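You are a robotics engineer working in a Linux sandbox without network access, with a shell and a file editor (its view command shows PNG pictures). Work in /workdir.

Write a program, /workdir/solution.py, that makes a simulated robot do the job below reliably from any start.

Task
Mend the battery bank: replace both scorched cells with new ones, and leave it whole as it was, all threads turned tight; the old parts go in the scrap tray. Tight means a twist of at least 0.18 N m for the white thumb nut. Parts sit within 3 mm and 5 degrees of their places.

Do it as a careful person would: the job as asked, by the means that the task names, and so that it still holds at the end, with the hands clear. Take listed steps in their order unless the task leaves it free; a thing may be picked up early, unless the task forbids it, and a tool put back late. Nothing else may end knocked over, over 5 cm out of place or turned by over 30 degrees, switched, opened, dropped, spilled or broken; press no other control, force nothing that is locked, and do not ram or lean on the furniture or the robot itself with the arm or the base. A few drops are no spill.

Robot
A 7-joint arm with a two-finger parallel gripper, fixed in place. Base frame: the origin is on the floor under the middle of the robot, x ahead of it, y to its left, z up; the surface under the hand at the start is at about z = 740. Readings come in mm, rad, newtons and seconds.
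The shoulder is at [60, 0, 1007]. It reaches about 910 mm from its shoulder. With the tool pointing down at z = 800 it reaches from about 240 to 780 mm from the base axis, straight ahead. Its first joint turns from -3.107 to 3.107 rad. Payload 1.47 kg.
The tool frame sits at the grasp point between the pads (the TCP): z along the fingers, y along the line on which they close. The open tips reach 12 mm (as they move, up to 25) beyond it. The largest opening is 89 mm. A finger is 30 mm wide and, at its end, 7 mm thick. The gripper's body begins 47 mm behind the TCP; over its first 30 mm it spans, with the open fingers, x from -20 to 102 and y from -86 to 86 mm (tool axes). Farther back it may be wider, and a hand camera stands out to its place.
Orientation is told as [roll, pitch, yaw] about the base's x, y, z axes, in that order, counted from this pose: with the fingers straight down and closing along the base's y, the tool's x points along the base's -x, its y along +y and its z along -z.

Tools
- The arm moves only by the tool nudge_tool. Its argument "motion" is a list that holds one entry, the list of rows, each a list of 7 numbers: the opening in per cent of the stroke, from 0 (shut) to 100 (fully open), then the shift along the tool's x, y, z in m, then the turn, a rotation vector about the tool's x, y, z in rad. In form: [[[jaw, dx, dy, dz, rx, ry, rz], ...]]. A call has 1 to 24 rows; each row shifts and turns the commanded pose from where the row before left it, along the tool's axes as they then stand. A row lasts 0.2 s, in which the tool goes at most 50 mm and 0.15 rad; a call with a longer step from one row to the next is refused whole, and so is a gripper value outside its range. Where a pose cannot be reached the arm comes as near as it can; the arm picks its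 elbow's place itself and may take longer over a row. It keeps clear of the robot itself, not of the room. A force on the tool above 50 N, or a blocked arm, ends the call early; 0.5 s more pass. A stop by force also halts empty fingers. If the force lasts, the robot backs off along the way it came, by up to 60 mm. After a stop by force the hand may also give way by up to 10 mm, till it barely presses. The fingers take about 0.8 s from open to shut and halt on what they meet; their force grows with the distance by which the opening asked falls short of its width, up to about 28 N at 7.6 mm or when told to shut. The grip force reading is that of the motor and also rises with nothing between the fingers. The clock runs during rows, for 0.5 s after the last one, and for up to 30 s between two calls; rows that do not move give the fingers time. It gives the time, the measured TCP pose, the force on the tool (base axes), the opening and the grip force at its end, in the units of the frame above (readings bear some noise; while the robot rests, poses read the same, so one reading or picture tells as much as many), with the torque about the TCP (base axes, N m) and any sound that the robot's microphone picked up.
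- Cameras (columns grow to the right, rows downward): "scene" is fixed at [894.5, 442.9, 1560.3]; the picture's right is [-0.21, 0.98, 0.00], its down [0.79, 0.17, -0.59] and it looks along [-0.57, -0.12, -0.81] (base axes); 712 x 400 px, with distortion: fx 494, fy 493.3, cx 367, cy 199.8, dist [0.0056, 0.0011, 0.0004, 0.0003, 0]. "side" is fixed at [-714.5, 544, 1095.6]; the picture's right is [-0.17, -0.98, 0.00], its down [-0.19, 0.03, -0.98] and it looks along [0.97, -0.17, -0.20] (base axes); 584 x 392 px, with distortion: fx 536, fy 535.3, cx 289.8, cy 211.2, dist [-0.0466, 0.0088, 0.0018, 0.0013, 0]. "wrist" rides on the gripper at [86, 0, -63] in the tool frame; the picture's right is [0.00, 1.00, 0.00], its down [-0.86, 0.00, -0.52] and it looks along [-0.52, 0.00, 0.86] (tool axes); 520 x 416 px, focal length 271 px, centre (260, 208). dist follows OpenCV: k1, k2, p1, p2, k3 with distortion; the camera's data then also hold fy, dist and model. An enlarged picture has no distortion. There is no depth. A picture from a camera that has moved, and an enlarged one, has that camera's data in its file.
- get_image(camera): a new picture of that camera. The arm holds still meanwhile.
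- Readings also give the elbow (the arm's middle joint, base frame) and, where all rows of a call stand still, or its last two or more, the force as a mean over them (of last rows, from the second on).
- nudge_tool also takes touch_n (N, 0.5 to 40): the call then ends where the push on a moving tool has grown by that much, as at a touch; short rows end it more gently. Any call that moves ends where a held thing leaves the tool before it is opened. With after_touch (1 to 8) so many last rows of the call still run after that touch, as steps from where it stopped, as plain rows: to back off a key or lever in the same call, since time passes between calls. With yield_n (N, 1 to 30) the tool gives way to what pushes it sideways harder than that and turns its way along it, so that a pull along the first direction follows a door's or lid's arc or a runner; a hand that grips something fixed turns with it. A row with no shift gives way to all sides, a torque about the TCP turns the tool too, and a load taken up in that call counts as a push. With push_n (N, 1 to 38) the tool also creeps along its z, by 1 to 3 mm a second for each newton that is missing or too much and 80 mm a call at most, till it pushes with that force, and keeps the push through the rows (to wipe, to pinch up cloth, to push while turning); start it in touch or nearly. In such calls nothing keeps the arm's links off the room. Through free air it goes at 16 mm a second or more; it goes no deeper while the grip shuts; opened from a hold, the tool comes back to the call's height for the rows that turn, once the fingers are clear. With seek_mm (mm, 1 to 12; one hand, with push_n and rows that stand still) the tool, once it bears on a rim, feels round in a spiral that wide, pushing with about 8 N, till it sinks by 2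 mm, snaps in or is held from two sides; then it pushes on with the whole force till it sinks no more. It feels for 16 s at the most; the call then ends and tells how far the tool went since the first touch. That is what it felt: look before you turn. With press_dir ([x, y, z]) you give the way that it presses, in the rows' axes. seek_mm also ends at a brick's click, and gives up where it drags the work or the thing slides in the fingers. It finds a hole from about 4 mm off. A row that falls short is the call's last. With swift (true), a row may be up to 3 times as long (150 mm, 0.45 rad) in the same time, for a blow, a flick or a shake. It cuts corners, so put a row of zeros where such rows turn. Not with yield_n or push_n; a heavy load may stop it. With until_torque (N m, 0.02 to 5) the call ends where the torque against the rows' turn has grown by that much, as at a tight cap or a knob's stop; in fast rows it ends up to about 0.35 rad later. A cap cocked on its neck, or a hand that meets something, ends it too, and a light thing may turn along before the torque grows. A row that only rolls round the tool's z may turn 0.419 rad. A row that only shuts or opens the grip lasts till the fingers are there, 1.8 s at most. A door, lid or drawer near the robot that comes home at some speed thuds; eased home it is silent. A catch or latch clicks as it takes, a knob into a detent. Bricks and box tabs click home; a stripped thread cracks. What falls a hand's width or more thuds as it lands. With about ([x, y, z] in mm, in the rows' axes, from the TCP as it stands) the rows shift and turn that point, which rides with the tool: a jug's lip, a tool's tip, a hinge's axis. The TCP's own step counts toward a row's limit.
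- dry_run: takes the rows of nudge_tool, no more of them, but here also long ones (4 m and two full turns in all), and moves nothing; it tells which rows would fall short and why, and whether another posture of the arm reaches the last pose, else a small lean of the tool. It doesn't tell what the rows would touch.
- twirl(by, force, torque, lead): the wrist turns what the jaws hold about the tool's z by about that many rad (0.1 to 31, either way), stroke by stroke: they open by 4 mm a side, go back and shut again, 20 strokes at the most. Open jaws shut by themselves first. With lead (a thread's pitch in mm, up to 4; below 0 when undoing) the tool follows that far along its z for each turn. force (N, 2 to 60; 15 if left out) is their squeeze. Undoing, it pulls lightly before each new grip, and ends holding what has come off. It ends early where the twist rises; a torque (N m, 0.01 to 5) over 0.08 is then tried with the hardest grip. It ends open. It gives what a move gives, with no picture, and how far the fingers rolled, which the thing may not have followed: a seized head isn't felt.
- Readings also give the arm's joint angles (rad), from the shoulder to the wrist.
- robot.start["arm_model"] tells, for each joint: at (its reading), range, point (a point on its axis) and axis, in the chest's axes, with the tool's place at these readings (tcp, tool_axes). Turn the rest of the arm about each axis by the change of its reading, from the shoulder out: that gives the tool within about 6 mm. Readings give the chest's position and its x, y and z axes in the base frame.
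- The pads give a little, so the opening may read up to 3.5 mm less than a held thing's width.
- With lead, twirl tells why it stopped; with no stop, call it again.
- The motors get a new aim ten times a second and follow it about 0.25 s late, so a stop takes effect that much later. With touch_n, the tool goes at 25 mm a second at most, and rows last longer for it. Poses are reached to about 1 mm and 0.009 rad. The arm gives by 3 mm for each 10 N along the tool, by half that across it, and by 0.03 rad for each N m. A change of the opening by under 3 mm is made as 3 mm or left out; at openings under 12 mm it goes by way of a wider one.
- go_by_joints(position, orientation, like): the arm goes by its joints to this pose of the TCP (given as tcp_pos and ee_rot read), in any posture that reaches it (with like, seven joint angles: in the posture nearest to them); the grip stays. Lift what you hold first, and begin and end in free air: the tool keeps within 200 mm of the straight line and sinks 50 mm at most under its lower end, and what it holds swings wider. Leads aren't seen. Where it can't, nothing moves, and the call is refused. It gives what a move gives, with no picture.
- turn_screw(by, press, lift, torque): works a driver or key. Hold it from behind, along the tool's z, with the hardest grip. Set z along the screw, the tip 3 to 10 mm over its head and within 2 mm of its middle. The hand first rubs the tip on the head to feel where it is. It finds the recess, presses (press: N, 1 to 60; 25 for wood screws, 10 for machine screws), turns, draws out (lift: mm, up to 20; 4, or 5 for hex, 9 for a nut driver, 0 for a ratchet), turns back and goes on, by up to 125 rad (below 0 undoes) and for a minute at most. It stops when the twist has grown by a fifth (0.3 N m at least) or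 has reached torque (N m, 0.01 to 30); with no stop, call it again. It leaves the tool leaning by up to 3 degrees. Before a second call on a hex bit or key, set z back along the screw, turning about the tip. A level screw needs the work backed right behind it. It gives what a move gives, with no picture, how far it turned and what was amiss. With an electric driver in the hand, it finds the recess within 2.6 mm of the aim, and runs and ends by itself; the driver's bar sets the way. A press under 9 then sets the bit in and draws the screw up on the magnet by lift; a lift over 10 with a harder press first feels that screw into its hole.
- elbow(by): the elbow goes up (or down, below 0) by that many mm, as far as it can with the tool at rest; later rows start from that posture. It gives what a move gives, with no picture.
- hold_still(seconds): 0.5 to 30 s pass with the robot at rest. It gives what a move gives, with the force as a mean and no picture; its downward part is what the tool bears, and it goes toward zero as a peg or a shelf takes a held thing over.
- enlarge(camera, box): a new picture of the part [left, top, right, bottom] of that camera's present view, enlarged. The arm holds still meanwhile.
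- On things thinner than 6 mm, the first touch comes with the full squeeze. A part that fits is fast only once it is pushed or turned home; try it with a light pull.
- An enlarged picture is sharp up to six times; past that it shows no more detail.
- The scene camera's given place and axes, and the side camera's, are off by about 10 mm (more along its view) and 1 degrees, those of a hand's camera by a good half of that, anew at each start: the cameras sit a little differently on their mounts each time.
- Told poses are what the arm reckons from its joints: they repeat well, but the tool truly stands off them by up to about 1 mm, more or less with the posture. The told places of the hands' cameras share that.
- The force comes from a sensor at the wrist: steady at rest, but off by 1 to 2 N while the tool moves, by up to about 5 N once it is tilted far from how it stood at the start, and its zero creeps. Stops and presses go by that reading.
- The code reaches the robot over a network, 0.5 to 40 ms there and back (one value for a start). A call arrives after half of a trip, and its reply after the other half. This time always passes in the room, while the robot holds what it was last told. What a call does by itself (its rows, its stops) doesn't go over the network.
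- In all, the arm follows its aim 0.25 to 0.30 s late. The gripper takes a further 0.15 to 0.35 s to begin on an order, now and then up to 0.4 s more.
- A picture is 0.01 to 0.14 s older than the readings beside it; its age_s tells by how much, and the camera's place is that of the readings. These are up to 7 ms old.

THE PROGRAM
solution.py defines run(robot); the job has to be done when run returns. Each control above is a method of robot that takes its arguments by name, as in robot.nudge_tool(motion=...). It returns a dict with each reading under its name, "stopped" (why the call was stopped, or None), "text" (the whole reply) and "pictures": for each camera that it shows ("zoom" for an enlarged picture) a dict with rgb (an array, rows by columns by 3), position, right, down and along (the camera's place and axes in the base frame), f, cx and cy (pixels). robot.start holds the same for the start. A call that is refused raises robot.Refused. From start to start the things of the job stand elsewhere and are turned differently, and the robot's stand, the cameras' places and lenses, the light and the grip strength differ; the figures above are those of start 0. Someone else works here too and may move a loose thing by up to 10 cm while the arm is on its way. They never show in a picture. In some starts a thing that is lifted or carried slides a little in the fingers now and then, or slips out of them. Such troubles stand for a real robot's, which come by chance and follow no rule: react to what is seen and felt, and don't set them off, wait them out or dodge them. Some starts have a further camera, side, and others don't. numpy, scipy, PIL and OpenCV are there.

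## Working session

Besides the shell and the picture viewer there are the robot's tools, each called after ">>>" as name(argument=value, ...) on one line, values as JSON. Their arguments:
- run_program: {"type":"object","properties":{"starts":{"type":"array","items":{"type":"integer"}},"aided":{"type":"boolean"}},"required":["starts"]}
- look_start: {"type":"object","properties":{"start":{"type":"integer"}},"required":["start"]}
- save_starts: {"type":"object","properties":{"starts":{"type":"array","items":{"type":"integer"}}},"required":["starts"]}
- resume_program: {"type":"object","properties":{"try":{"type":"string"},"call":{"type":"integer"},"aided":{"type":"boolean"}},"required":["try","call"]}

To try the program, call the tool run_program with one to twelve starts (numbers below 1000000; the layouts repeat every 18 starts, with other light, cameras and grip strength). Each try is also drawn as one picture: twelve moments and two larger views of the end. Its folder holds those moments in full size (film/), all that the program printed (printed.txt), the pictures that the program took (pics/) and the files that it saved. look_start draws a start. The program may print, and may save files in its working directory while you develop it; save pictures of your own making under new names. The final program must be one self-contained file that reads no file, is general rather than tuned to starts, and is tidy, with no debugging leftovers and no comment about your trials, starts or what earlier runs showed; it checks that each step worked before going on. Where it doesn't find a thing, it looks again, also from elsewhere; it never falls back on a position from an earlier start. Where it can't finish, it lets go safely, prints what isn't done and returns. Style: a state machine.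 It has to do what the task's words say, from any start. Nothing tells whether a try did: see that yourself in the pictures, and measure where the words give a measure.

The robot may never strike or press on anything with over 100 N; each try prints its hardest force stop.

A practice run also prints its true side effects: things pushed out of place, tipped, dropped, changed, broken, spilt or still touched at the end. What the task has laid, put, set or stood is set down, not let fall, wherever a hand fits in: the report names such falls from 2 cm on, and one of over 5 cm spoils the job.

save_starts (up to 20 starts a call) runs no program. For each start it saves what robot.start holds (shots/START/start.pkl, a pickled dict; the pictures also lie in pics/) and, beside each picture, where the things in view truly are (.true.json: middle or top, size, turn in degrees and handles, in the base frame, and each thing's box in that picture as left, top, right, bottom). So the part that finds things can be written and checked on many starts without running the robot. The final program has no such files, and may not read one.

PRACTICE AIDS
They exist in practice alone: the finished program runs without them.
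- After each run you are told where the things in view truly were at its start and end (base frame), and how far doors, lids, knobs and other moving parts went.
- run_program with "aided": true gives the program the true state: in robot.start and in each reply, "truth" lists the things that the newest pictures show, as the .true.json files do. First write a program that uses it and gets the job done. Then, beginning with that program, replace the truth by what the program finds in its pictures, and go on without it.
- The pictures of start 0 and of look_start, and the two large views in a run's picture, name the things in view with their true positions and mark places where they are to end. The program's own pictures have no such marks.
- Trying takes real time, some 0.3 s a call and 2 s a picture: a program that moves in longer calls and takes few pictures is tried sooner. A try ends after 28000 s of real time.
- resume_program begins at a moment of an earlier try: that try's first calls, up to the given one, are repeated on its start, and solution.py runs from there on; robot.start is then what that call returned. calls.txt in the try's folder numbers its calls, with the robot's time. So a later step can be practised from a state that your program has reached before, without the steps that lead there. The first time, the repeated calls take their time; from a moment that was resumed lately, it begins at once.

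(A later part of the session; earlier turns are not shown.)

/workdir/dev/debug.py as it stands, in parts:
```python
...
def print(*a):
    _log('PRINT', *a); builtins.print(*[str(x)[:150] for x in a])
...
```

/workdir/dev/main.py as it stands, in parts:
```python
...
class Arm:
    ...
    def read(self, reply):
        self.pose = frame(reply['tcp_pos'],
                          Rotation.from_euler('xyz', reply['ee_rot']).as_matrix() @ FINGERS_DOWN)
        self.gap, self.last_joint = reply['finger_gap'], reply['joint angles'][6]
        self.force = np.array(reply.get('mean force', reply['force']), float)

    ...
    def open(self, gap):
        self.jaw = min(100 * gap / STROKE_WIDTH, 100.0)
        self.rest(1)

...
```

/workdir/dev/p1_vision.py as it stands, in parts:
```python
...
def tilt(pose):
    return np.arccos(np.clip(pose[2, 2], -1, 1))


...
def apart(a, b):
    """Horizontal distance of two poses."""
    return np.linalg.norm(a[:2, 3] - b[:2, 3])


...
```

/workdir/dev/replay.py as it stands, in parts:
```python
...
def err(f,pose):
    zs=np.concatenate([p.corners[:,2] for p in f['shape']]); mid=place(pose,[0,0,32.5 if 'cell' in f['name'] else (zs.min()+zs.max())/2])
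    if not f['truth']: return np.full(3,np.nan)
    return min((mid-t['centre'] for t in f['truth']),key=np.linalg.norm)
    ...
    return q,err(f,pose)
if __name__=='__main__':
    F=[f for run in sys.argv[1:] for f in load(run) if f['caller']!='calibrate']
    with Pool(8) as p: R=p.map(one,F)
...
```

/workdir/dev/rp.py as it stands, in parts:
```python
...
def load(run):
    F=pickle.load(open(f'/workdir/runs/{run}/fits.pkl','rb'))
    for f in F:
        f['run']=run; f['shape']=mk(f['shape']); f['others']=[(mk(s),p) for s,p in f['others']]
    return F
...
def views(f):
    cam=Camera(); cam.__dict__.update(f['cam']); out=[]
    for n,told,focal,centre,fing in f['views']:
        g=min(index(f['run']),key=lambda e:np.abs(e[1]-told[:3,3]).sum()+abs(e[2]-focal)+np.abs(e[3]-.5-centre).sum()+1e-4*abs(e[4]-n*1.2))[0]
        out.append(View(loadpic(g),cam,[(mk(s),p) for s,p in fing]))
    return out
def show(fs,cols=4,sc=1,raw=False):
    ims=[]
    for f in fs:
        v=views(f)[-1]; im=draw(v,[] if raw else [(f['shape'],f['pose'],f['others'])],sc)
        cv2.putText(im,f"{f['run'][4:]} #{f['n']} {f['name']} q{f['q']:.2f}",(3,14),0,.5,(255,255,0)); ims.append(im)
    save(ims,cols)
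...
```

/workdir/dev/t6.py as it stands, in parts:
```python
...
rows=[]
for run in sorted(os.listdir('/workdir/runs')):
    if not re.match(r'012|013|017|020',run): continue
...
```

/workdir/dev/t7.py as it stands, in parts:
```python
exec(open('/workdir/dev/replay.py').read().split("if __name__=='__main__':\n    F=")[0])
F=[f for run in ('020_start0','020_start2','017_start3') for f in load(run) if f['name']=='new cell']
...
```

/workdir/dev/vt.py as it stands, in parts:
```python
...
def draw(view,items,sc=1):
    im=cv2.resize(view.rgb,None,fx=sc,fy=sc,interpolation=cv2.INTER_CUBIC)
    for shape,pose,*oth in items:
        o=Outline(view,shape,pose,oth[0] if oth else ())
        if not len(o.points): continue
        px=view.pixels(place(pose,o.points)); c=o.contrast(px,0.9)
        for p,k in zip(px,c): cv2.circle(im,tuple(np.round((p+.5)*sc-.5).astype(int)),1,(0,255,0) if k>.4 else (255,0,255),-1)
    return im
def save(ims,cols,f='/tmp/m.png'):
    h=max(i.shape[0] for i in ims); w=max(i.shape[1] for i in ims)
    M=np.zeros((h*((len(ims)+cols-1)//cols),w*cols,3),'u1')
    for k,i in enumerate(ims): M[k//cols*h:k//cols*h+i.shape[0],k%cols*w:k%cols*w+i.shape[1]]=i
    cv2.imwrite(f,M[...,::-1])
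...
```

>>> run_program(starts=[1,4,5,6,7,8,9,10,11,12,14,16], aided=true)

```text
start 1: the program ran to its end; ended at 482 s after 400 calls; force stops 0; side effects: none; picture: runs/021_start1/film.png
truly, at the start (base frame, mm): blue cell middle [448.0, 399.0, 798.0], turned -45.0 degrees; blue cell middle [619.0, 270.0, 772.0], turned 28.0 degrees; blue cell middle [485.0, 362.0, 798.0], turned -45.0 degrees; blue cell middle [503.0, 344.0, 798.0], turned -45.0 degrees; blue cell middle [524.0, 443.0, 772.0], turned -27.0 degrees; blue cell middle [540.0, 307.0, 798.0], turned -45.0 degrees; orange contact lid middle [494.0, 353.0, 844.0], turned -45.0 degrees; white thumb nut middle [425.0, 422.0, 846.0], turned -45.0 degrees; white thumb nut middle [564.0, 284.0, 846.0], turned -45.0 degrees; scorched cell middle [467.0, 380.0, 798.0], turned -45.0 degrees; scorched cell middle [522.0, 325.0, 798.0], turned -45.0 degrees; scrap tray top [339.0, 508.0, 744.0], turned -45.0 degrees; battery bank case middle [494.0, 353.0, 795.0], turned -45.0 degrees; scrap tray middle [339.0, 508.0, 755.0], turned -45.0 degrees; white patch lead middle [118.0, 560.0, 742.0]; yellow patch lead middle [195.0, 638.0, 742.0]
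truly, at the end (base frame, mm): blue cell middle [448.0, 398.0, 798.0], turned -46.0 degrees; blue cell middle [520.0, 323.0, 798.0], turned 29.0 degrees; blue cell middle [484.0, 360.0, 798.0], turned -46.0 degrees; blue cell middle [502.0, 342.0, 798.0], turned -46.0 degrees; blue cell middle [524.0, 443.0, 772.0], turned -27.0 degrees; blue cell middle [538.0, 304.0, 798.0], turned -46.0 degrees; orange contact lid middle [404.0, 264.0, 753.0], turned -45.0 degrees; white thumb nut middle [313.0, 386.0, 747.0], turned -50.0 degrees; white thumb nut middle [540.0, 188.0, 747.0], turned -29.0 degrees; scorched cell middle [355.0, 492.0, 776.0], turned -45.0 degrees; scorched cell middle [324.0, 524.0, 776.0], turned -45.0 degrees; scrap tray top [339.0, 508.0, 744.0], turned -45.0 degrees; scrap tray middle [339.0, 508.0, 755.0], turned -45.0 degrees; white patch lead middle [118.0, 560.0, 742.0]; yellow patch lead middle [195.0, 638.0, 742.0]; blue patch lead middle [273.0, 716.0, 742.0]
fit_cell: the hand cannot get at the new cell
recover: there is no free way for the hand
recover: there is no free way for the hand
recover: there is no free way for the hand
The job is not finished: scorched cells not in the tray (2), new cells not in the bank (1), lid not on (1), nuts not tightened (2).

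start 4: the program ran to its end; ended at 403 s after 312 calls; force stops 0; side effects: none; picture: runs/021_start4/film.png
truly, at the start (base frame, mm): blue cell middle [342.0, 505.0, 798.0], turned -45.0 degrees; blue cell middle [588.0, 178.0, 772.0], turned 42.0 degrees; blue cell middle [379.0, 468.0, 798.0], turned -45.0 degrees; blue cell middle [397.0, 450.0, 798.0], turned -45.0 degrees; blue cell middle [634.0, 266.0, 772.0], turned -26.0 degrees; blue cell middle [434.0, 413.0, 798.0], turned -45.0 degrees; orange contact lid middle [388.0, 459.0, 844.0], turned -45.0 degrees; white thumb nut middle [319.0, 528.0, 846.0], turned -45.0 degrees; white thumb nut middle [458.0, 390.0, 846.0], turned -45.0 degrees; scorched cell middle [361.0, 486.0, 798.0], turned -45.0 degrees; scorched cell middle [416.0, 431.0, 798.0], turned -45.0 degrees; scrap tray top [278.0, 619.0, 744.0], turned -137.0 degrees; cell holder middle [544.0, 303.0, 750.0], turned -45.0 degrees
truly, at the end (base frame, mm): blue cell middle [342.0, 505.0, 798.0], turned -45.0 degrees; blue cell middle [588.0, 178.0, 772.0], turned 42.0 degrees; blue cell middle [379.0, 468.0, 798.0], turned -45.0 degrees; blue cell middle [397.0, 450.0, 798.0], turned -45.0 degrees; blue cell middle [634.0, 266.0, 772.0], turned -26.0 degrees; blue cell middle [434.0, 413.0, 798.0], turned -45.0 degrees; orange contact lid middle [299.0, 372.0, 753.0], turned -45.0 degrees; white thumb nut middle [221.0, 504.0, 747.0], turned -63.0 degrees; white thumb nut middle [434.0, 294.0, 747.0], turned -57.0 degrees; scorched cell middle [264.0, 598.0, 776.0], turned -45.0 degrees; scorched cell middle [298.0, 633.0, 776.0], turned -45.0 degrees; scrap tray top [278.0, 619.0, 744.0], turned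 -137.0 degrees; cell holder middle [544.0, 303.0, 750.0], turned -45.0 degrees; battery bank case middle [388.0, 459.0, 795.0], turned -45.0 degrees; leaflet middle [575.0, 657.0, 873.0], turned -47.0 degrees
fit_cell: there is no free way for the hand
fit_cell: there is no free way for the hand
fit_cell: there is no free way for the hand
fit_cell: there is no free way for the hand
The job is not finished: scorched cells not in the tray (1), new cells not in the bank (2), lid not on (1), nuts not tightened (2).

start 5: the program ran to its end; ended at 508 s after 410 calls; force stops 0; side effects: none; picture: runs/021_start5/film.png
truly, at the start (base frame, mm): blue cell middle [342.0, 576.0, 798.0], turned -45.0 degrees; blue cell middle [683.0, 466.0, 772.0], turned 179.0 degrees; blue cell middle [379.0, 539.0, 798.0], turned -45.0 degrees; blue cell middle [397.0, 520.0, 798.0], turned -45.0 degrees; blue cell middle [590.0, 502.0, 772.0], turned -173.0 degrees; blue cell middle [434.0, 484.0, 798.0], turned -45.0 degrees; orange contact lid middle [388.0, 530.0, 844.0], turned -45.0 degrees; white thumb nut middle [319.0, 599.0, 846.0], turned -45.0 degrees; white thumb nut middle [458.0, 460.0, 846.0], turned -45.0 degrees; scorched cell middle [361.0, 557.0, 798.0], turned -45.0 degrees; scorched cell middle [416.0, 502.0, 798.0], turned -45.0 degrees; scrap tray top [233.0, 685.0, 744.0], turned -45.0 degrees; scrap tray middle [233.0, 685.0, 755.0], turned -45.0 degrees; white patch lead middle [12.0, 737.0, 742.0]; battery bank case middle [388.0, 530.0, 795.0], turned -45.0 degrees
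truly, at the end (base frame, mm): blue cell middle [342.0, 576.0, 798.0], turned -45.0 degrees; blue cell middle [679.0, 463.0, 772.0], turned 179.0 degrees; blue cell middle [379.0, 539.0, 798.0], turned -45.0 degrees; blue cell middle [397.0, 521.0, 798.0], turned -45.0 degrees; blue cell middle [416.0, 502.0, 798.0], turned 128.0 degrees; blue cell middle [434.0, 484.0, 798.0], turned -45.0 degrees; orange contact lid middle [301.0, 443.0, 753.0], turned -45.0 degrees; white thumb nut middle [208.0, 562.0, 747.0], turned -67.0 degrees; white thumb nut middle [435.0, 364.0, 747.0], turned -50.0 degrees; scorched cell middle [249.0, 669.0, 776.0], turned -45.0 degrees; scorched cell middle [208.0, 692.0, 776.0], turned -45.0 degrees; scrap tray top [233.0, 685.0, 744.0], turned -45.0 degrees; cell holder middle [544.0, 374.0, 750.0], turned -45.0 degrees; battery bank case middle [388.0, 530.0, 795.0], turned -45.0 degrees
fit_cell: the arm did not get to where it was sent
recover: there is no free way for the hand
recover: there is no free way for the hand
fit_cell: the hand cannot get at the new cell
The job is not finished: scorched cells not in the tray (2), new cells not in the bank (1), lid not on (1), nuts not tightened (2).

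start 6: the program ran to its end; ended at 432 s after 333 calls; force stops 0; side effects: none; picture: runs/021_start6/film.png
truly, at the start (base frame, mm): blue cell middle [378.0, 470.0, 798.0], turned -45.0 degrees; blue cell middle [674.0, 218.0, 772.0], turned 38.0 degrees; blue cell middle [414.0, 433.0, 798.0], turned -45.0 degrees; blue cell middle [433.0, 414.0, 798.0], turned -45.0 degrees; blue cell middle [551.0, 231.0, 772.0], turned -40.0 degrees; blue cell middle [470.0, 378.0, 798.0], turned -45.0 degrees; orange contact lid middle [424.0, 424.0, 844.0], turned -45.0 degrees; white thumb nut middle [354.0, 493.0, 846.0], turned -45.0 degrees; white thumb nut middle [493.0, 354.0, 846.0], turned -45.0 degrees; scorched cell middle [396.0, 451.0, 798.0], turned -45.0 degrees; scorched cell middle [451.0, 396.0, 798.0], turned -45.0 degrees; scrap tray top [268.0, 579.0, 744.0], turned -45.0 degrees; scrap tray middle [268.0, 579.0, 755.0], turned -45.0 degrees; white patch lead middle [47.0, 631.0, 742.0]; battery bank case middle [424.0, 424.0, 795.0], turned -45.0 degrees
truly, at the end (base frame, mm): blue cell middle [377.0, 470.0, 798.0], turned -45.0 degrees; blue cell middle [674.0, 218.0, 772.0], turned 38.0 degrees; blue cell middle [414.0, 433.0, 798.0], turned -45.0 degrees; blue cell middle [432.0, 414.0, 798.0], turned -45.0 degrees; blue cell middle [450.0, 396.0, 798.0], turned -40.0 degrees; blue cell middle [469.0, 378.0, 798.0], turned -45.0 degrees; orange contact lid middle [335.0, 336.0, 753.0], turned -45.0 degrees; white thumb nut middle [241.0, 458.0, 747.0], turned -60.0 degrees; white thumb nut middle [469.0, 258.0, 747.0], turned -38.0 degrees; scorched cell middle [285.0, 563.0, 776.0], turned -45.0 degrees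; scorched cell middle [253.0, 594.0, 776.0], turned -45.0 degrees; scrap tray top [268.0, 579.0, 744.0], turned -45.0 degrees; cell holder middle [579.0, 268.0, 750.0], turned -45.0 degrees; battery bank case middle [423.0, 424.0, 795.0], turned -45.0 degrees; leaflet middle [544.0, 629.0, 873.0], turned -54.0 degrees
fit_cell: there is no free way for the hand
fit_cell: there is no free way for the hand
fit_cell: there is no free way for the hand
fit_cell: there is no free way for the hand
The job is not finished: scorched cells not in the tray (2), new cells not in the bank (1), lid not on (1), nuts not tightened (2).

start 7: the program ran to its end; ended at 435 s after 316 calls; force stops 0; side effects: none; picture: runs/021_start7/film.png
truly, at the start (base frame, mm): blue cell middle [342.0, 434.0, 798.0], turned -45.0 degrees; blue cell middle [321.0, 233.0, 772.0], turned 170.0 degrees; blue cell middle [379.0, 397.0, 798.0], turned -45.0 degrees; blue cell middle [397.0, 379.0, 798.0], turned -45.0 degrees; blue cell middle [487.0, 143.0, 772.0], turned -118.0 degrees; blue cell middle [434.0, 342.0, 798.0], turned -45.0 degrees; orange contact lid middle [388.0, 388.0, 844.0], turned -45.0 degrees; white thumb nut middle [319.0, 457.0, 846.0], turned -45.0 degrees; white thumb nut middle [458.0, 319.0, 846.0], turned -45.0 degrees; scorched cell middle [361.0, 416.0, 798.0], turned -45.0 degrees; scorched cell middle [416.0, 361.0, 798.0], turned -45.0 degrees; scrap tray top [233.0, 544.0, 744.0], turned -45.0 degrees; white patch lead middle [12.0, 596.0, 742.0]; scrap tray middle [233.0, 544.0, 755.0], turned -45.0 degrees; white plug middle [-76.0, 653.0, 746.0], turned -135.0 degrees; white plug middle [-46.0, 682.0, 746.0], turned 45.0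 degrees
truly, at the end (base frame, mm): blue cell middle [342.0, 434.0, 798.0], turned -45.0 degrees; blue cell middle [321.0, 233.0, 772.0], turned 170.0 degrees; blue cell middle [379.0, 397.0, 798.0], turned -45.0 degrees; blue cell middle [397.0, 379.0, 798.0], turned -45.0 degrees; blue cell middle [487.0, 143.0, 772.0], turned -118.0 degrees; blue cell middle [434.0, 342.0, 798.0], turned -45.0 degrees; orange contact lid middle [300.0, 300.0, 753.0], turned -45.0 degrees; white thumb nut middle [207.0, 420.0, 747.0], turned -60.0 degrees; white thumb nut middle [434.0, 222.0, 747.0], turned -39.0 degrees; scorched cell middle [249.0, 527.0, 776.0], turned -46.0 degrees; scorched cell middle [217.0, 559.0, 776.0], turned -45.0 degrees; scrap tray top [233.0, 544.0, 744.0], turned -45.0 degrees; cell holder middle [544.0, 233.0, 750.0], turned -45.0 degrees; battery bank case middle [388.0, 388.0, 795.0], turned -45.0 degrees; leaflet middle [600.0, 533.0, 873.0], turned -47.0 degrees
fit_cell: the new cell is not where it was
fit_cell: the new cell is not where it was
fit_cell: the new cell is not where it was
fit_cell: the new cell is not where it was
The job is not finished: scorched cells not in the tray (1), new cells not in the bank (2), lid not on (1), nuts not tightened (2).

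start 8: the program ran to its end; ended at 875 s after 657 calls; force stops 0; side effects: none; picture: runs/021_start8/film.png
truly, at the start (base frame, mm): blue cell middle [484.0, 505.0, 798.0], turned -45.0 degrees; blue cell middle [698.0, 500.0, 772.0], turned 117.0 degrees; blue cell middle [520.0, 468.0, 798.0], turned -45.0 degrees; blue cell middle [539.0, 450.0, 798.0], turned -45.0 degrees; blue cell middle [574.0, 317.0, 772.0], turned -58.0 degrees; blue cell middle [576.0, 413.0, 798.0], turned -45.0 degrees; orange contact lid middle [530.0, 459.0, 844.0], turned -45.0 degrees; white thumb nut middle [460.0, 528.0, 846.0], turned -45.0 degrees; white thumb nut middle [599.0, 390.0, 846.0], turned -45.0 degrees; scorched cell middle [502.0, 486.0, 798.0], turned -45.0 degrees; scorched cell middle [557.0, 431.0, 798.0], turned -45.0 degrees; scrap tray top [374.0, 614.0, 744.0], turned -45.0 degrees; battery bank case middle [530.0, 459.0, 795.0], turned -45.0 degrees; scrap tray middle [374.0, 614.0, 755.0], turned -45.0 degrees
truly, at the end (base frame, mm): blue cell middle [482.0, 504.0, 798.0], turned -46.0 degrees; blue cell middle [500.0, 485.0, 798.0], turned 85.0 degrees; blue cell middle [518.0, 466.0, 798.0], turned -46.0 degrees; blue cell middle [536.0, 448.0, 798.0], turned -46.0 degrees; blue cell middle [555.0, 429.0, 798.0], turned -44.0 degrees; blue cell middle [573.0, 411.0, 798.0], turned -46.0 degrees; orange contact lid middle [527.0, 457.0, 844.0], turned -46.0 degrees; white thumb nut middle [459.0, 527.0, 846.0], turned -77.0 degrees; white thumb nut middle [596.0, 387.0, 846.0], turned -63.0 degrees; scorched cell middle [391.0, 597.0, 776.0], turned -45.0 degrees; scorched cell middle [358.0, 630.0, 776.0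], turned -45.0 degrees; scrap tray top [374.0, 614.0, 744.0], turned -45.0 degrees; cell holder middle [685.0, 303.0, 750.0], turned -45.0 degrees; battery bank case middle [527.0, 457.0, 795.0], turned -46.0 degrees
fit_nut: the thumb nut does not sit in its place
scrap_cell: the hand cannot get at the scorched cell
scrap_cell: the hand cannot get at the scorched cell
scrap_cell: the hand cannot get at the scorched cell
The job is not finished: scorched cells not in the tray (2).

start 9: the program ran to its end; ended at 726 s after 506 calls; force stops 0; side effects: bank nut on the floor; picture: runs/021_start9/film.png
truly, at the start (base frame, mm): blue cell middle [549.0, 165.0, 798.0], turned -90.0 degrees; blue cell middle [410.0, -137.0, 772.0], turned 62.0 degrees; blue cell middle [549.0, 113.0, 798.0], turned -90.0 degrees; blue cell middle [549.0, 87.0, 798.0], turned -90.0 degrees; blue cell middle [667.0, -134.0, 772.0], turned -162.0 degrees; blue cell middle [549.0, 35.0, 798.0], turned -90.0 degrees; orange contact lid middle [549.0, 100.0, 844.0], turned -90.0 degrees; white thumb nut middle [549.0, 198.0, 846.0], turned -90.0 degrees; white thumb nut middle [549.0, 2.0, 846.0], turned -90.0 degrees; scorched cell middle [549.0, 139.0, 798.0], turned -90.0 degrees; scorched cell middle [549.0, 61.0, 798.0], turned -90.0 degrees; scrap tray top [549.0, 320.0, 744.0], turned -90.0 degrees; white patch lead middle [429.0, 513.0, 742.0]; scrap tray middle [549.0, 320.0, 755.0], turned -90.0 degrees; yellow patch lead middle [539.0, 513.0, 742.0]; white plug middle [408.0, 615.0, 746.0], turned -180.0 degrees
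truly, at the end (base frame, mm): blue cell middle [538.0, 164.0, 798.0], turned -91.0 degrees; blue cell middle [538.0, 60.0, 798.0], turned 62.0 degrees; blue cell middle [538.0, 112.0, 798.0], turned -90.0 degrees; blue cell middle [538.0, 86.0, 798.0], turned -90.0 degrees; blue cell middle [537.0, 138.0, 798.0], turned -163.0 degrees; blue cell middle [538.0, 34.0, 798.0], turned -91.0 degrees; orange contact lid middle [385.0, 154.0, 753.0], turned -89.0 degrees; white thumb nut middle [444.0, 252.0, 747.0], turned -111.0 degrees; white thumb nut middle [206.0, -211.0, 7.0], turned -61.0 degrees; scorched cell middle [549.0, 297.0, 776.0], turned -92.0 degrees; scorched cell middle [548.0, 342.0, 776.0], turned -90.0 degrees; scrap tray top [549.0, 320.0, 744.0], turned -90.0 degrees; scrap tray middle [549.0, 320.0, 755.0], turned -90.0 degrees; white patch lead middle [429.0, 513.0, 742.0]; yellow patch lead middle [539.0, 513.0, 742.0]; white plug middle [450.0, 615.0, 746.0], turned 0.0 degrees
undo_nut: a nut does not come off
undo_nut: the fingers missed the thumb nut
close_lid: the lid is not where it was
recover: there is no free way for the hand
The job is not finished: scorched cells not in the tray (2), lid not on (1), nuts not tightened (2).

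start 10: the program ran to its end; ended at 474 s after 385 calls; force stops 0; side effects: none; picture: runs/021_start10/film.png
truly, at the start (base frame, mm): blue cell middle [342.0, 505.0, 798.0], turned -45.0 degrees; blue cell middle [550.0, 448.0, 772.0], turned -78.0 degrees; blue cell middle [379.0, 468.0, 798.0], turned -45.0 degrees; blue cell middle [397.0, 450.0, 798.0], turned -45.0 degrees; blue cell middle [460.0, 297.0, 772.0], turned -63.0 degrees; blue cell middle [434.0, 413.0, 798.0], turned -45.0 degrees; orange contact lid middle [388.0, 459.0, 844.0], turned -45.0 degrees; white thumb nut middle [319.0, 528.0, 846.0], turned -45.0 degrees; white thumb nut middle [458.0, 390.0, 846.0], turned -45.0 degrees; scorched cell middle [361.0, 486.0, 798.0], turned -45.0 degrees; scorched cell middle [416.0, 431.0, 798.0], turned -45.0 degrees; scrap tray top [233.0, 614.0, 744.0], turned -45.0 degrees; cell holder middle [544.0, 303.0, 750.0], turned -45.0 degrees
truly, at the end (base frame, mm): blue cell middle [342.0, 505.0, 798.0], turned -45.0 degrees; blue cell middle [361.0, 486.0, 798.0], turned -78.0 degrees; blue cell middle [379.0, 468.0, 798.0], turned -45.0 degrees; blue cell middle [397.0, 449.0, 798.0], turned -45.0 degrees; blue cell middle [416.0, 431.0, 798.0], turned -62.0 degrees; blue cell middle [434.0, 413.0, 798.0], turned -45.0 degrees; orange contact lid middle [509.0, 242.0, 767.0], turned -135.0 degrees; white thumb nut middle [207.0, 491.0, 747.0], turned -63.0 degrees; white thumb nut middle [397.0, 301.0, 747.0], turned -45.0 degrees; scorched cell middle [250.0, 597.0, 776.0], turned -45.0 degrees; scorched cell middle [217.0, 630.0, 776.0], turned -45.0 degrees; scrap tray top [233.0, 614.0, 744.0], turned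 -45.0 degrees; scrap tray middle [233.0, 614.0, 755.0], turned -45.0 degrees; white patch lead middle [12.0, 666.0, 742.0]; yellow patch lead middle [89.0, 744.0, 742.0]; blue patch lead middle [167.0, 822.0, 742.0]
lift_lid: there is no room to set the lid down
close_lid: the lid is not where it was
recover: there is no free way for the hand
recover: there is no free way for the hand
The job is not finished: scorched cells not in the tray (2), lid not on (1), nuts not tightened (2).

start 11: the program ran to its end; ended at 738 s after 520 calls; force stops 0; side effects: none; picture: runs/021_start11/film.png
truly, at the start (base frame, mm): blue cell middle [448.0, 399.0, 798.0], turned -45.0 degrees; blue cell middle [513.0, 94.0, 772.0], turned 117.0 degrees; blue cell middle [485.0, 362.0, 798.0], turned -45.0 degrees; blue cell middle [503.0, 344.0, 798.0], turned -45.0 degrees; blue cell middle [660.0, 299.0, 772.0], turned -59.0 degrees; blue cell middle [540.0, 307.0, 798.0], turned -45.0 degrees; orange contact lid middle [494.0, 353.0, 844.0], turned -45.0 degrees; white thumb nut middle [425.0, 422.0, 846.0], turned -45.0 degrees; white thumb nut middle [564.0, 284.0, 846.0], turned -45.0 degrees; scorched cell middle [467.0, 380.0, 798.0], turned -45.0 degrees; scorched cell middle [522.0, 325.0, 798.0], turned -45.0 degrees; scrap tray top [339.0, 508.0, 744.0], turned -45.0 degrees; battery bank case middle [494.0, 353.0, 795.0], turned -45.0 degrees; cell holder middle [650.0, 197.0, 750.0], turned -45.0 degrees
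truly, at the end (base frame, mm): blue cell middle [448.0, 399.0, 798.0], turned -45.0 degrees; blue cell middle [522.0, 325.0, 798.0], turned 117.0 degrees; blue cell middle [485.0, 362.0, 798.0], turned -45.0 degrees; blue cell middle [503.0, 344.0, 798.0], turned -45.0 degrees; blue cell middle [467.0, 380.0, 798.0], turned -59.0 degrees; blue cell middle [540.0, 307.0, 798.0], turned -45.0 degrees; orange contact lid middle [494.0, 353.0, 844.0], turned -45.0 degrees; white thumb nut middle [425.0, 422.0, 846.0], turned -70.0 degrees; white thumb nut middle [564.0, 284.0, 846.0], turned -52.0 degrees; scorched cell middle [356.0, 492.0, 776.0], turned -45.0 degrees; scorched cell middle [340.0, 475.0, 776.0], turned -135.0 degrees; scrap tray top [339.0, 508.0, 744.0], turned -45.0 degrees; cell holder middle [650.0, 197.0, 750.0], turned -45.0 degrees; battery bank case middle [494.0, 353.0, 795.0], turned -45.0 degrees
scrap_cell: the hand cannot get at the scorched cell
scrap_cell: the hand cannot get at the scorched cell
scrap_cell: the hand cannot get at the scorched cell
scrap_cell: the hand cannot get at the scorched cell
The job is not finished: scorched cells not in the tray (2).

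start 12: the program ran to its end; ended at 453 s after 355 calls; force stops 0; side effects: none; picture: runs/021_start12/film.png
truly, at the start (base frame, mm): blue cell middle [413.0, 434.0, 798.0], turned -45.0 degrees; blue cell middle [416.0, 205.0, 772.0], turned 98.0 degrees; blue cell middle [450.0, 397.0, 798.0], turned -45.0 degrees; blue cell middle [468.0, 379.0, 798.0], turned -45.0 degrees; blue cell middle [506.0, 448.0, 772.0], turned 142.0 degrees; blue cell middle [505.0, 342.0, 798.0], turned -45.0 degrees; orange contact lid middle [459.0, 388.0, 844.0], turned -45.0 degrees; white thumb nut middle [390.0, 457.0, 846.0], turned -45.0 degrees; white thumb nut middle [528.0, 319.0, 846.0], turned -45.0 degrees; scorched cell middle [431.0, 416.0, 798.0], turned -45.0 degrees; scorched cell middle [486.0, 361.0, 798.0], turned -45.0 degrees; scrap tray top [303.0, 544.0, 744.0], turned -45.0 degrees; battery bank case middle [459.0, 388.0, 795.0], turned -45.0 degrees; cell holder middle [614.0, 233.0, 750.0], turned -45.0 degrees
truly, at the end (base frame, mm): blue cell middle [413.0, 434.0, 798.0], turned -45.0 degrees; blue cell middle [486.0, 360.0, 798.0], turned 98.0 degrees; blue cell middle [450.0, 397.0, 798.0], turned -45.0 degrees; blue cell middle [468.0, 379.0, 798.0], turned -45.0 degrees; blue cell middle [506.0, 448.0, 772.0], turned 142.0 degrees; blue cell middle [505.0, 342.0, 798.0], turned -45.0 degrees; orange contact lid middle [378.0, 306.0, 753.0], turned -45.0 degrees; white thumb nut middle [278.0, 421.0, 747.0], turned -55.0 degrees; white thumb nut middle [505.0, 223.0, 747.0], turned -35.0 degrees; scorched cell middle [321.0, 527.0, 776.0], turned -52.0 degrees; scorched cell middle [287.0, 560.0, 776.0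], turned -45.0 degrees; scrap tray top [303.0, 544.0, 744.0], turned -45.0 degrees; scrap tray middle [303.0, 544.0, 755.0], turned -45.0 degrees; white patch lead middle [82.0, 596.0, 742.0]; yellow patch lead middle [160.0, 673.0, 742.0]; blue patch lead middle [238.0, 751.0, 742.0]
fit_cell: the hand cannot get at the new cell
recover: there is no free way for the hand
recover: there is no free way for the hand
recover: there is no free way for the hand
The job is not finished: scorched cells not in the tray (1), new cells not in the bank (1), lid not on (1), nuts not tightened (2).

start 14: the program ran to its end; ended at 516 s after 351 calls; force stops 0; side effects: none; picture: runs/021_start14/film.png
truly, at the start (base frame, mm): blue cell middle [413.0, 576.0, 798.0], turned -45.0 degrees; blue cell middle [610.0, 465.0, 772.0], turned 135.0 degrees; blue cell middle [450.0, 539.0, 798.0], turned -45.0 degrees; blue cell middle [468.0, 520.0, 798.0], turned -45.0 degrees; blue cell middle [682.0, 327.0, 772.0], turned 85.0 degrees; blue cell middle [505.0, 484.0, 798.0], turned -45.0 degrees; orange contact lid middle [459.0, 530.0, 844.0], turned -45.0 degrees; white thumb nut middle [390.0, 599.0, 846.0], turned -45.0 degrees; white thumb nut middle [528.0, 460.0, 846.0], turned -45.0 degrees; scorched cell middle [431.0, 557.0, 798.0], turned -45.0 degrees; scorched cell middle [486.0, 502.0, 798.0], turned -45.0 degrees; scrap tray top [303.0, 685.0, 744.0], turned -45.0 degrees
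truly, at the end (base frame, mm): blue cell middle [413.0, 575.0, 798.0], turned -45.0 degrees; blue cell middle [610.0, 465.0, 772.0], turned 135.0 degrees; blue cell middle [449.0, 538.0, 798.0], turned -45.0 degrees; blue cell middle [468.0, 520.0, 798.0], turned -45.0 degrees; blue cell middle [596.0, 241.0, 772.0], turned 85.0 degrees; blue cell middle [504.0, 483.0, 798.0], turned -45.0 degrees; orange contact lid middle [369.0, 441.0, 753.0], turned -45.0 degrees; white thumb nut middle [278.0, 561.0, 747.0], turned -63.0 degrees; white thumb nut middle [504.0, 365.0, 747.0], turned -36.0 degrees; scorched cell middle [334.0, 656.0, 753.0], turned 117.0 degrees; scorched cell middle [317.0, 673.0, 776.0], turned -45.0 degrees; scrap tray top [304.0, 686.0, 744.0], turned -45.0 degrees; cell holder middle [614.0, 374.0, 750.0], turned -45.0 degrees; battery bank case middle [458.0, 529.0, 795.0], turned -45.0 degrees; leaflet middle [676.0, 633.0, 873.0], turned -58.0 degrees
scrap_cell: there is no room to set the scorched cell down
scrap_cell: there is no room to set the scorched cell down
scrap_cell: there is no room to set the scorched cell down
scrap_cell: there is no room to set the scorched cell down
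The job is not finished: scorched cells not in the tray (1), new cells not in the bank (2), lid not on (1), nuts not tightened (2).

start 16: the program ran to its end; ended at 439 s after 330 calls; force stops 0; side effects: none; picture: runs/021_start16/film.png
truly, at the start (base frame, mm): blue cell middle [378.0, 470.0, 798.0], turned -45.0 degrees; blue cell middle [278.0, 344.0, 772.0], turned -86.0 degrees; blue cell middle [414.0, 433.0, 798.0], turned -45.0 degrees; blue cell middle [433.0, 414.0, 798.0], turned -45.0 degrees; blue cell middle [609.0, 129.0, 772.0], turned 130.0 degrees; blue cell middle [470.0, 378.0, 798.0], turned -45.0 degrees; orange contact lid middle [424.0, 424.0, 844.0], turned -45.0 degrees; white thumb nut middle [354.0, 493.0, 846.0], turned -45.0 degrees; white thumb nut middle [493.0, 354.0, 846.0], turned -45.0 degrees; scorched cell middle [396.0, 451.0, 798.0], turned -45.0 degrees; scorched cell middle [451.0, 396.0, 798.0], turned -45.0 degrees; scrap tray top [268.0, 579.0, 744.0], turned -45.0 degrees; white patch lead middle [47.0, 631.0, 742.0]; white plug middle [-40.0, 688.0, 746.0], turned -135.0 degrees; white plug middle [-11.0, 718.0, 746.0], turned 45.0 degrees; scrap tray middle [268.0, 579.0, 755.0], turned -45.0 degrees
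truly, at the end (base frame, mm): blue cell middle [378.0, 470.0, 798.0], turned -45.0 degrees; blue cell middle [396.0, 451.0, 798.0], turned -85.0 degrees; blue cell middle [414.0, 433.0, 798.0], turned -45.0 degrees; blue cell middle [433.0, 414.0, 798.0], turned -45.0 degrees; blue cell middle [609.0, 129.0, 772.0], turned 130.0 degrees; blue cell middle [469.0, 378.0, 798.0], turned -45.0 degrees; orange contact lid middle [350.0, 350.0, 753.0], turned -45.0 degrees; white thumb nut middle [243.0, 455.0, 747.0], turned -61.0 degrees; white thumb nut middle [470.0, 258.0, 747.0], turned -40.0 degrees; scorched cell middle [284.0, 562.0, 776.0], turned -45.0 degrees; scorched cell middle [252.0, 594.0, 776.0], turned -45.0 degrees; scrap tray top [268.0, 579.0, 744.0], turned -45.0 degrees; cell holder middle [579.0, 268.0, 750.0], turned -45.0 degrees; battery bank case middle [424.0, 424.0, 795.0], turned -45.0 degrees; leaflet middle [580.0, 573.0, 873.0], turned -41.0 degrees
fit_cell: the hand cannot get at the new cell
fit_cell: the hand cannot get at the new cell
fit_cell: the hand cannot get at the new cell
fit_cell: the hand cannot get at the new cell
The job is not finished: scorched cells not in the tray (1), new cells not in the bank (1), lid not on (1), nuts not tightened (2).
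```

```bash
cd /workdir/dev; tail -qn1 ../runs/021_*/log.txt | tr '\n' ' '; cat > t8.py <<'E'
exec(open('/workdir/dev/replay.py').read().split("if __name__=='__main__':\n    F=")[0])
fs=[]
for run in sorted(r for r in os.listdir('/workdir/runs') if r.startswith(sys.argv[1])):
    best={}
    for f in load(run):
        if f['caller']=='fits' and (f['n'] not in best or f['q']>best[f['n']]['q']): best[f['n']]=f
    seen=[]
    for f in best.values():
        e=np.linalg.norm(err(f,f['pose']))
        if f['q']>.5 and not e<7 and all(apart(f['pose'],p)>10 for p in seen): seen.append(f['pose']); fs.append(f); print(run,f['n'],f['name'],'q%.2f e%.0f tilt%.0f z%.0f'%(f['q'],e,np.degrees(tilt(f['pose'])),f['pose'][2,3]-740))
ims=[]
for f in fs[::max(1,len(fs)//12)][:12]:
    v=views(f)[-1]; im=cv2.resize(draw(v,[(f['shape'],f['pose'],f['others'])]),None,fx=.75,fy=.75,interpolation=cv2.INTER_AREA)
    cv2.putText(im,f"{f['run'][4:]} #{f['n']} {f['name']} q{f['q']:.2f}",(3,14),0,.5,(255,255,0)); ims.append(im)
save(ims,4)
E
python3 t8.py 021
```

```text
real 878.0945012569427 sim 481.2 real 842.3996987342834 sim 473.2 real 1211.544377565384 sim 737.9 real 734.4907064437866 sim 453.0 real 805.6500535011292 sim 515.8 real 727.1622722148895 sim 439.4 real 657.5430889129639 sim 403.2 real 826.043509721756 sim 507.6 real 757.9724860191345 sim 432.4 real 668.8238108158112 sim 435.4 real 1316.057317495346 sim 874.6 real 1181.0256476402283 sim 726.4 021_start1 56 new cell q0.51 e164 tilt90 z9
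021_start1 274 thumb nut q0.91 e9 tilt0 z8
021_start1 290 scorched cell q0.64 e51 tilt90 z9
021_start1 336 scorched cell q0.63 e51 tilt90 z9
021_start10 185 lid q0.64 e19 tilt0 z-0
021_start10 187 thumb nut q0.92 e9 tilt0 z8
021_start10 309 scorched cell q0.54 e413 tilt90 z9
021_start10 325 scorched cell q0.51 e198 tilt90 z35
021_start10 363 scorched cell q0.59 e50 tilt90 z9
021_start10 378 scorched cell q0.54 e238 tilt90 z35
021_start11 461 scorched cell q0.71 e240 tilt90 z35
021_start11 469 scorched cell q0.71 e162 tilt90 z35
021_start12 273 thumb nut q0.92 e9 tilt0 z8
021_start12 275 scorched cell q0.80 e201 tilt0 z1
021_start12 283 scorched cell q0.84 e29 tilt90 z9
021_start14 228 thumb nut q0.90 e9 tilt0 z8
021_start14 240 scorched cell q0.82 e38 tilt90 z9
021_start14 315 scorched cell q0.87 e135 tilt0 z0
021_start16 258 thumb nut q0.91 e9 tilt0 z8
021_start16 273 scorched cell q0.85 e31 tilt90 z9
021_start16 275 scorched cell q0.61 e50 tilt90 z9
021_start16 329 scorched cell q0.58 e51 tilt90 z9
021_start4 239 thumb nut q0.92 e9 tilt0 z8
021_start4 259 scorched cell q0.67 e30 tilt90 z9
021_start4 260 scorched cell q0.63 e30 tilt90 z9
021_start4 275 scorched cell q0.62 e269 tilt90 z9
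021_start4 285 scorched cell q0.65 e27 tilt90 z9
021_start4 300 scorched cell q0.58 e272 tilt90 z9
021_start5 300 thumb nut q0.92 e9 tilt0 z8
021_start5 301 new cell q0.91 e34 tilt90 z9
021_start5 331 scorched cell q0.57 e28 tilt90 z9
021_start5 333 scorched cell q0.51 e199 tilt90 z35
021_start5 336 scorched cell q0.56 e45 tilt90 z9
021_start5 368 scorched cell q0.64 e50 tilt90 z9
021_start5 399 scorched cell q0.57 e276 tilt90 z9
021_start6 258 thumb nut q0.89 e8 tilt0 z7
021_start6 275 scorched cell q0.58 e50 tilt90 z8
021_start6 277 scorched cell q0.50 e382 tilt90 z8
021_start6 290 scorched cell q0.55 e198 tilt90 z34
021_start6 302 scorched cell q0.73 e242 tilt90 z8
021_start6 310 scorched cell q0.59 e49 tilt90 z8
021_start7 38 new cell q0.85 e33 tilt90 z9
021_start7 237 thumb nut q0.91 e9 tilt0 z8
021_start7 251 scorched cell q0.99 e303 tilt0 z0
021_start7 252 scorched cell q0.66 e30 tilt90 z9
021_start8 488 scorched cell q0.74 e195 tilt90 z36
021_start8 509 scorched cell q0.55 e27 tilt90 z10
021_start8 573 scorched cell q0.76 e561 tilt90 z10
021_start8 581 scorched cell q0.74 e213 tilt90 z36
021_start9 251 new cell q0.79 e33 tilt90 z9
021_start9 458 thumb nut q0.92 e9 tilt0 z8
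021_start9 477 scorched cell q0.53 e396 tilt0 z0
021_start9 499 scorched cell q0.54 e188 tilt90 z35
```

View /tmp/m.png

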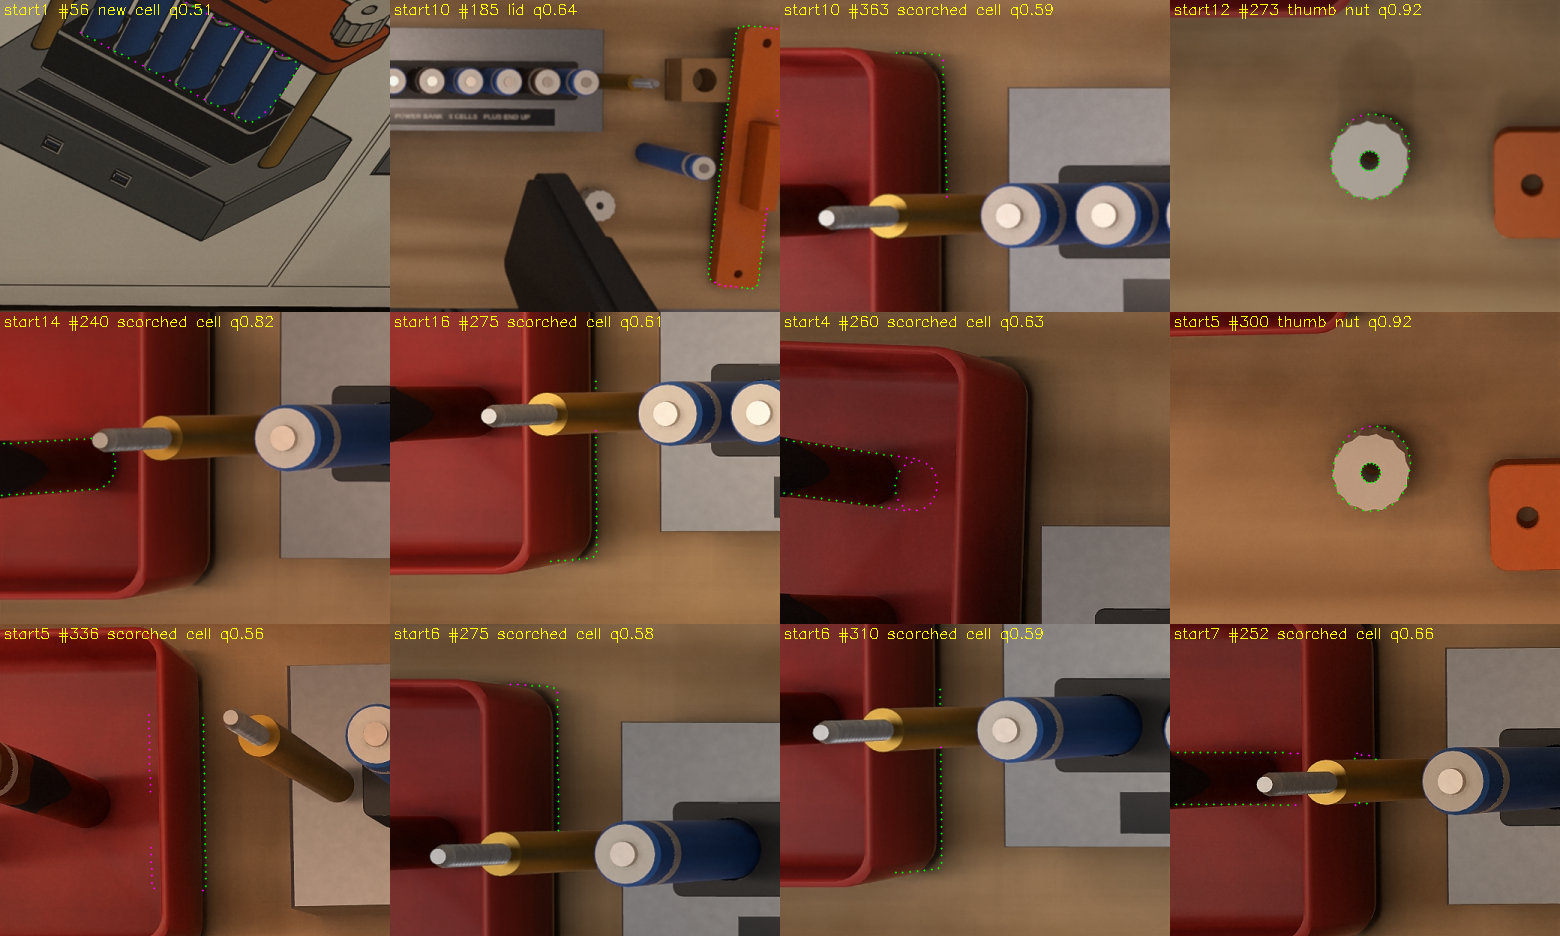

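```bash
cd /workdir/runs; grep -c "left the tool\|thud" 021_*/log.txt | tr '\n' ' '; echo; grep -n "thud\|left the tool" 021_*/log.txt | cut -c1-170; echo; awk '/^undo_nut/{n++} n==2' 021_start9/log.txt | grep -v " n1  p\| n10  p" | head -24 | cut -c1-150;  echo; awk '/^undo_nut/{n++} n==2' 021_start9/log.txt | sed -n '9,22p'| cut -c1-150
```

```text
021_start1/log.txt:0 021_start10/log.txt:0 021_start11/log.txt:0 021_start12/log.txt:0 021_start14/log.txt:0 021_start16/log.txt:0 021_start4/log.txt:0 021_start5/log.txt:0 021_start6/log.txt:0 021_start7/log.txt:0 021_start8/log.txt:0 021_start9/log.txt:2 
021_start9/log.txt:407:  #336 t536 n5  p[-0.1,-71.9,85.4] q7 -0.74 F[-0.8,0.7,-0.8] Mz0.01 gap13.9  heard: thud
021_start9/log.txt:408:  #337 t537 n3  p[0.4,-125.1,85.1] q7 -0.70 F[-0.8,0.9,-1.7] Mz0.01 gap13.9  heard: thud

undo_nut #99 t145
  #101 t146 n2  p[-149.4,-104.7,128.1] q7 -0.97 F[-0.1,0.3,0.1] Mz0.01 gap39.4  
  #102 t149 n8  p[98.9,-0.3,171.0] q7 -1.57 F[-0.1,0.2,-0.1] Mz0.01 gap39.4  
 FIT#104 refine battery bank q0.98 at[-0.3,-0.6,0.0] tilt0.0 d[-0.3,-0.6,0.0] ERR[-1.2,-1.0,-0.0] ttilt 0 dyaw 0.4
 FIT#105 confirm thumb nut q1.00 at[98.1,0.1,99.8] tilt0.0 d[0.1,0.1,0.8] ERR[-1.1,-0.3,1.3] ttilt 0
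  #106 t155 n24  p[98.0,0.3,172.0] q7 1.62 F[-0.3,-0.1,0.0] Mz0.00 gap39.4  
  #107 t156 n2  p[97.6,0.2,172.0] q7 1.89 F[-0.3,0.2,-0.2] Mz0.00 gap39.4  
  #108 t159 n12 touch_n=4.0 p[97.6,0.5,126.9] q7 1.87 F[-0.2,0.4,-0.1] Mz0.02 gap39.4  
  #147 t234 n2 touch_n=3.5 p[99.0,1.5,141.2] q7 -1.88 F[-1.7,0.0,4.3] Mz0.01 gap25.8 TOUCH 
  #148 t235 n3  p[99.2,1.9,140.7] q7 -1.87 F[-6.0,-1.8,17.5] Mz0.01 gap25.8  
  #149 t236 n2  p[100.8,0.6,134.2] q7 -1.87 F[-6.0,-5.6,16.8] Mz0.03 gap25.8  
  #154 t245 n2 touch_n=3.5 p[96.4,-2.0,124.2] q7 -1.85 F[-1.4,-0.7,0.3] Mz-0.06 gap25.5 TOUCH 
  #155 t246 n3  p[97.2,-0.9,134.6] q7 -1.86 F[-0.4,0.1,-0.3] Mz0.01 gap25.5  
  #160 t255 n2 touch_n=3.5 p[97.4,-1.9,134.7] q7 -1.86 F[-4.1,-1.0,1.1] Mz-0.16 gap25.8 TOUCH 
  #166 t265 n2 touch_n=3.5 p[96.8,-1.6,135.2] q7 -1.86 F[-1.4,0.1,0.7] Mz-0.06 gap25.8 TOUCH 
  #172 t274 n2 touch_n=3.5 p[96.8,-0.9,135.4] q7 -1.85 F[0.0,-0.4,-0.1] Mz-0.07 gap25.8 TOUCH 
  #178 t283 n2 touch_n=3.5 p[96.9,-0.8,135.1] q7 -1.85 F[0.5,-0.4,-0.4] Mz-0.05 gap25.8 TOUCH 
  #184 t292 n2 touch_n=3.5 p[97.0,-2.2,135.9] q7 -1.86 F[-3.8,-0.5,0.7] Mz-0.10 gap25.8 TOUCH 
  #190 t301 n2 touch_n=3.5 p[96.8,-1.5,135.1] q7 -1.86 F[-0.5,-0.3,-0.3] Mz-0.02 gap25.8 TOUCH 
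  #196 t310 n2 touch_n=3.5 p[97.3,-0.7,136.0] q7 -1.87 F[-0.9,-1.0,0.1] Mz-0.06 gap25.8 TOUCH 
  #202 t320 n2 touch_n=3.5 p[96.5,-1.1,135.9] q7 -1.86 F[-1.1,-0.5,-0.3] Mz-0.05 gap25.8 TOUCH 
  #208 t329 n2 touch_n=3.5 p[96.5,-1.3,136.3] q7 -1.86 F[-2.0,-0.1,0.8] Mz-0.21 gap25.8 TOUCH 
  #214 t338 n2 touch_n=3.5 p[97.0,-1.6,136.4] q7 -1.87 F[-2.3,-0.6,0.8] Mz-0.20 gap25.8 TOUCH 
  #220 t348 n2 touch_n=3.5 p[96.6,-1.3,136.6] q7 -1.86 F[-0.2,-0.2,-0.2] Mz-0.03 gap25.8 TOUCH 

  #107 t156 n2  p[97.6,0.2,172.0] q7 1.89 F[-0.3,0.2,-0.2] Mz0.00 gap39.4  
  #108 t159 n12 touch_n=4.0 p[97.6,0.5,126.9] q7 1.87 F[-0.2,0.4,-0.1] Mz0.02 gap39.4  
  #109 t160 n1  p[97.8,0.6,126.9] q7 1.87 F[0.3,-0.1,0.2] Mz0.06 gap25.5  
  #110 t162 n10  p[101.1,0.8,127.5] q7 -1.87 F[-1.3,-3.6,0.0] Mz-0.01 gap25.5  
  #111 t164 n1  p[101.1,0.9,127.6] q7 -1.87 F[-0.3,0.4,-0.1] Mz0.01 gap39.1  
  #112 t167 n10  p[97.9,-0.1,127.4] q7 1.87 F[-0.7,0.4,-0.4] Mz0.01 gap39.1  
  #113 t168 n1  p[98.3,0.4,127.6] q7 1.87 F[0.5,-0.5,-0.1] Mz0.01 gap25.8  
  #114 t170 n10  p[100.7,0.6,128.3] q7 -1.87 F[0.0,-3.2,-0.1] Mz-0.01 gap25.8  
  #115 t172 n1  p[98.0,0.6,128.5] q7 -1.87 F[-0.3,0.3,-0.1] Mz0.01 gap40.1  
  #116 t174 n10  p[98.0,0.5,128.2] q7 1.87 F[-0.1,0.6,0.0] Mz0.00 gap40.1  
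  #117 t175 n1  p[98.0,0.4,128.2] q7 1.87 F[-0.1,0.2,0.0] Mz-0.01 gap25.8  
  #118 t178 n10  p[100.9,0.5,128.8] q7 -1.86 F[-0.6,-4.1,0.0] Mz-0.01 gap25.8  
  #119 t180 n1  p[100.9,0.5,128.8] q7 -1.87 F[-0.1,0.3,-0.4] Mz0.01 gap40.1  
  #120 t182 n10  p[98.2,0.6,129.7] q7 1.87 F[0.0,0.0,0.0] Mz0.02 gap40.1  
```

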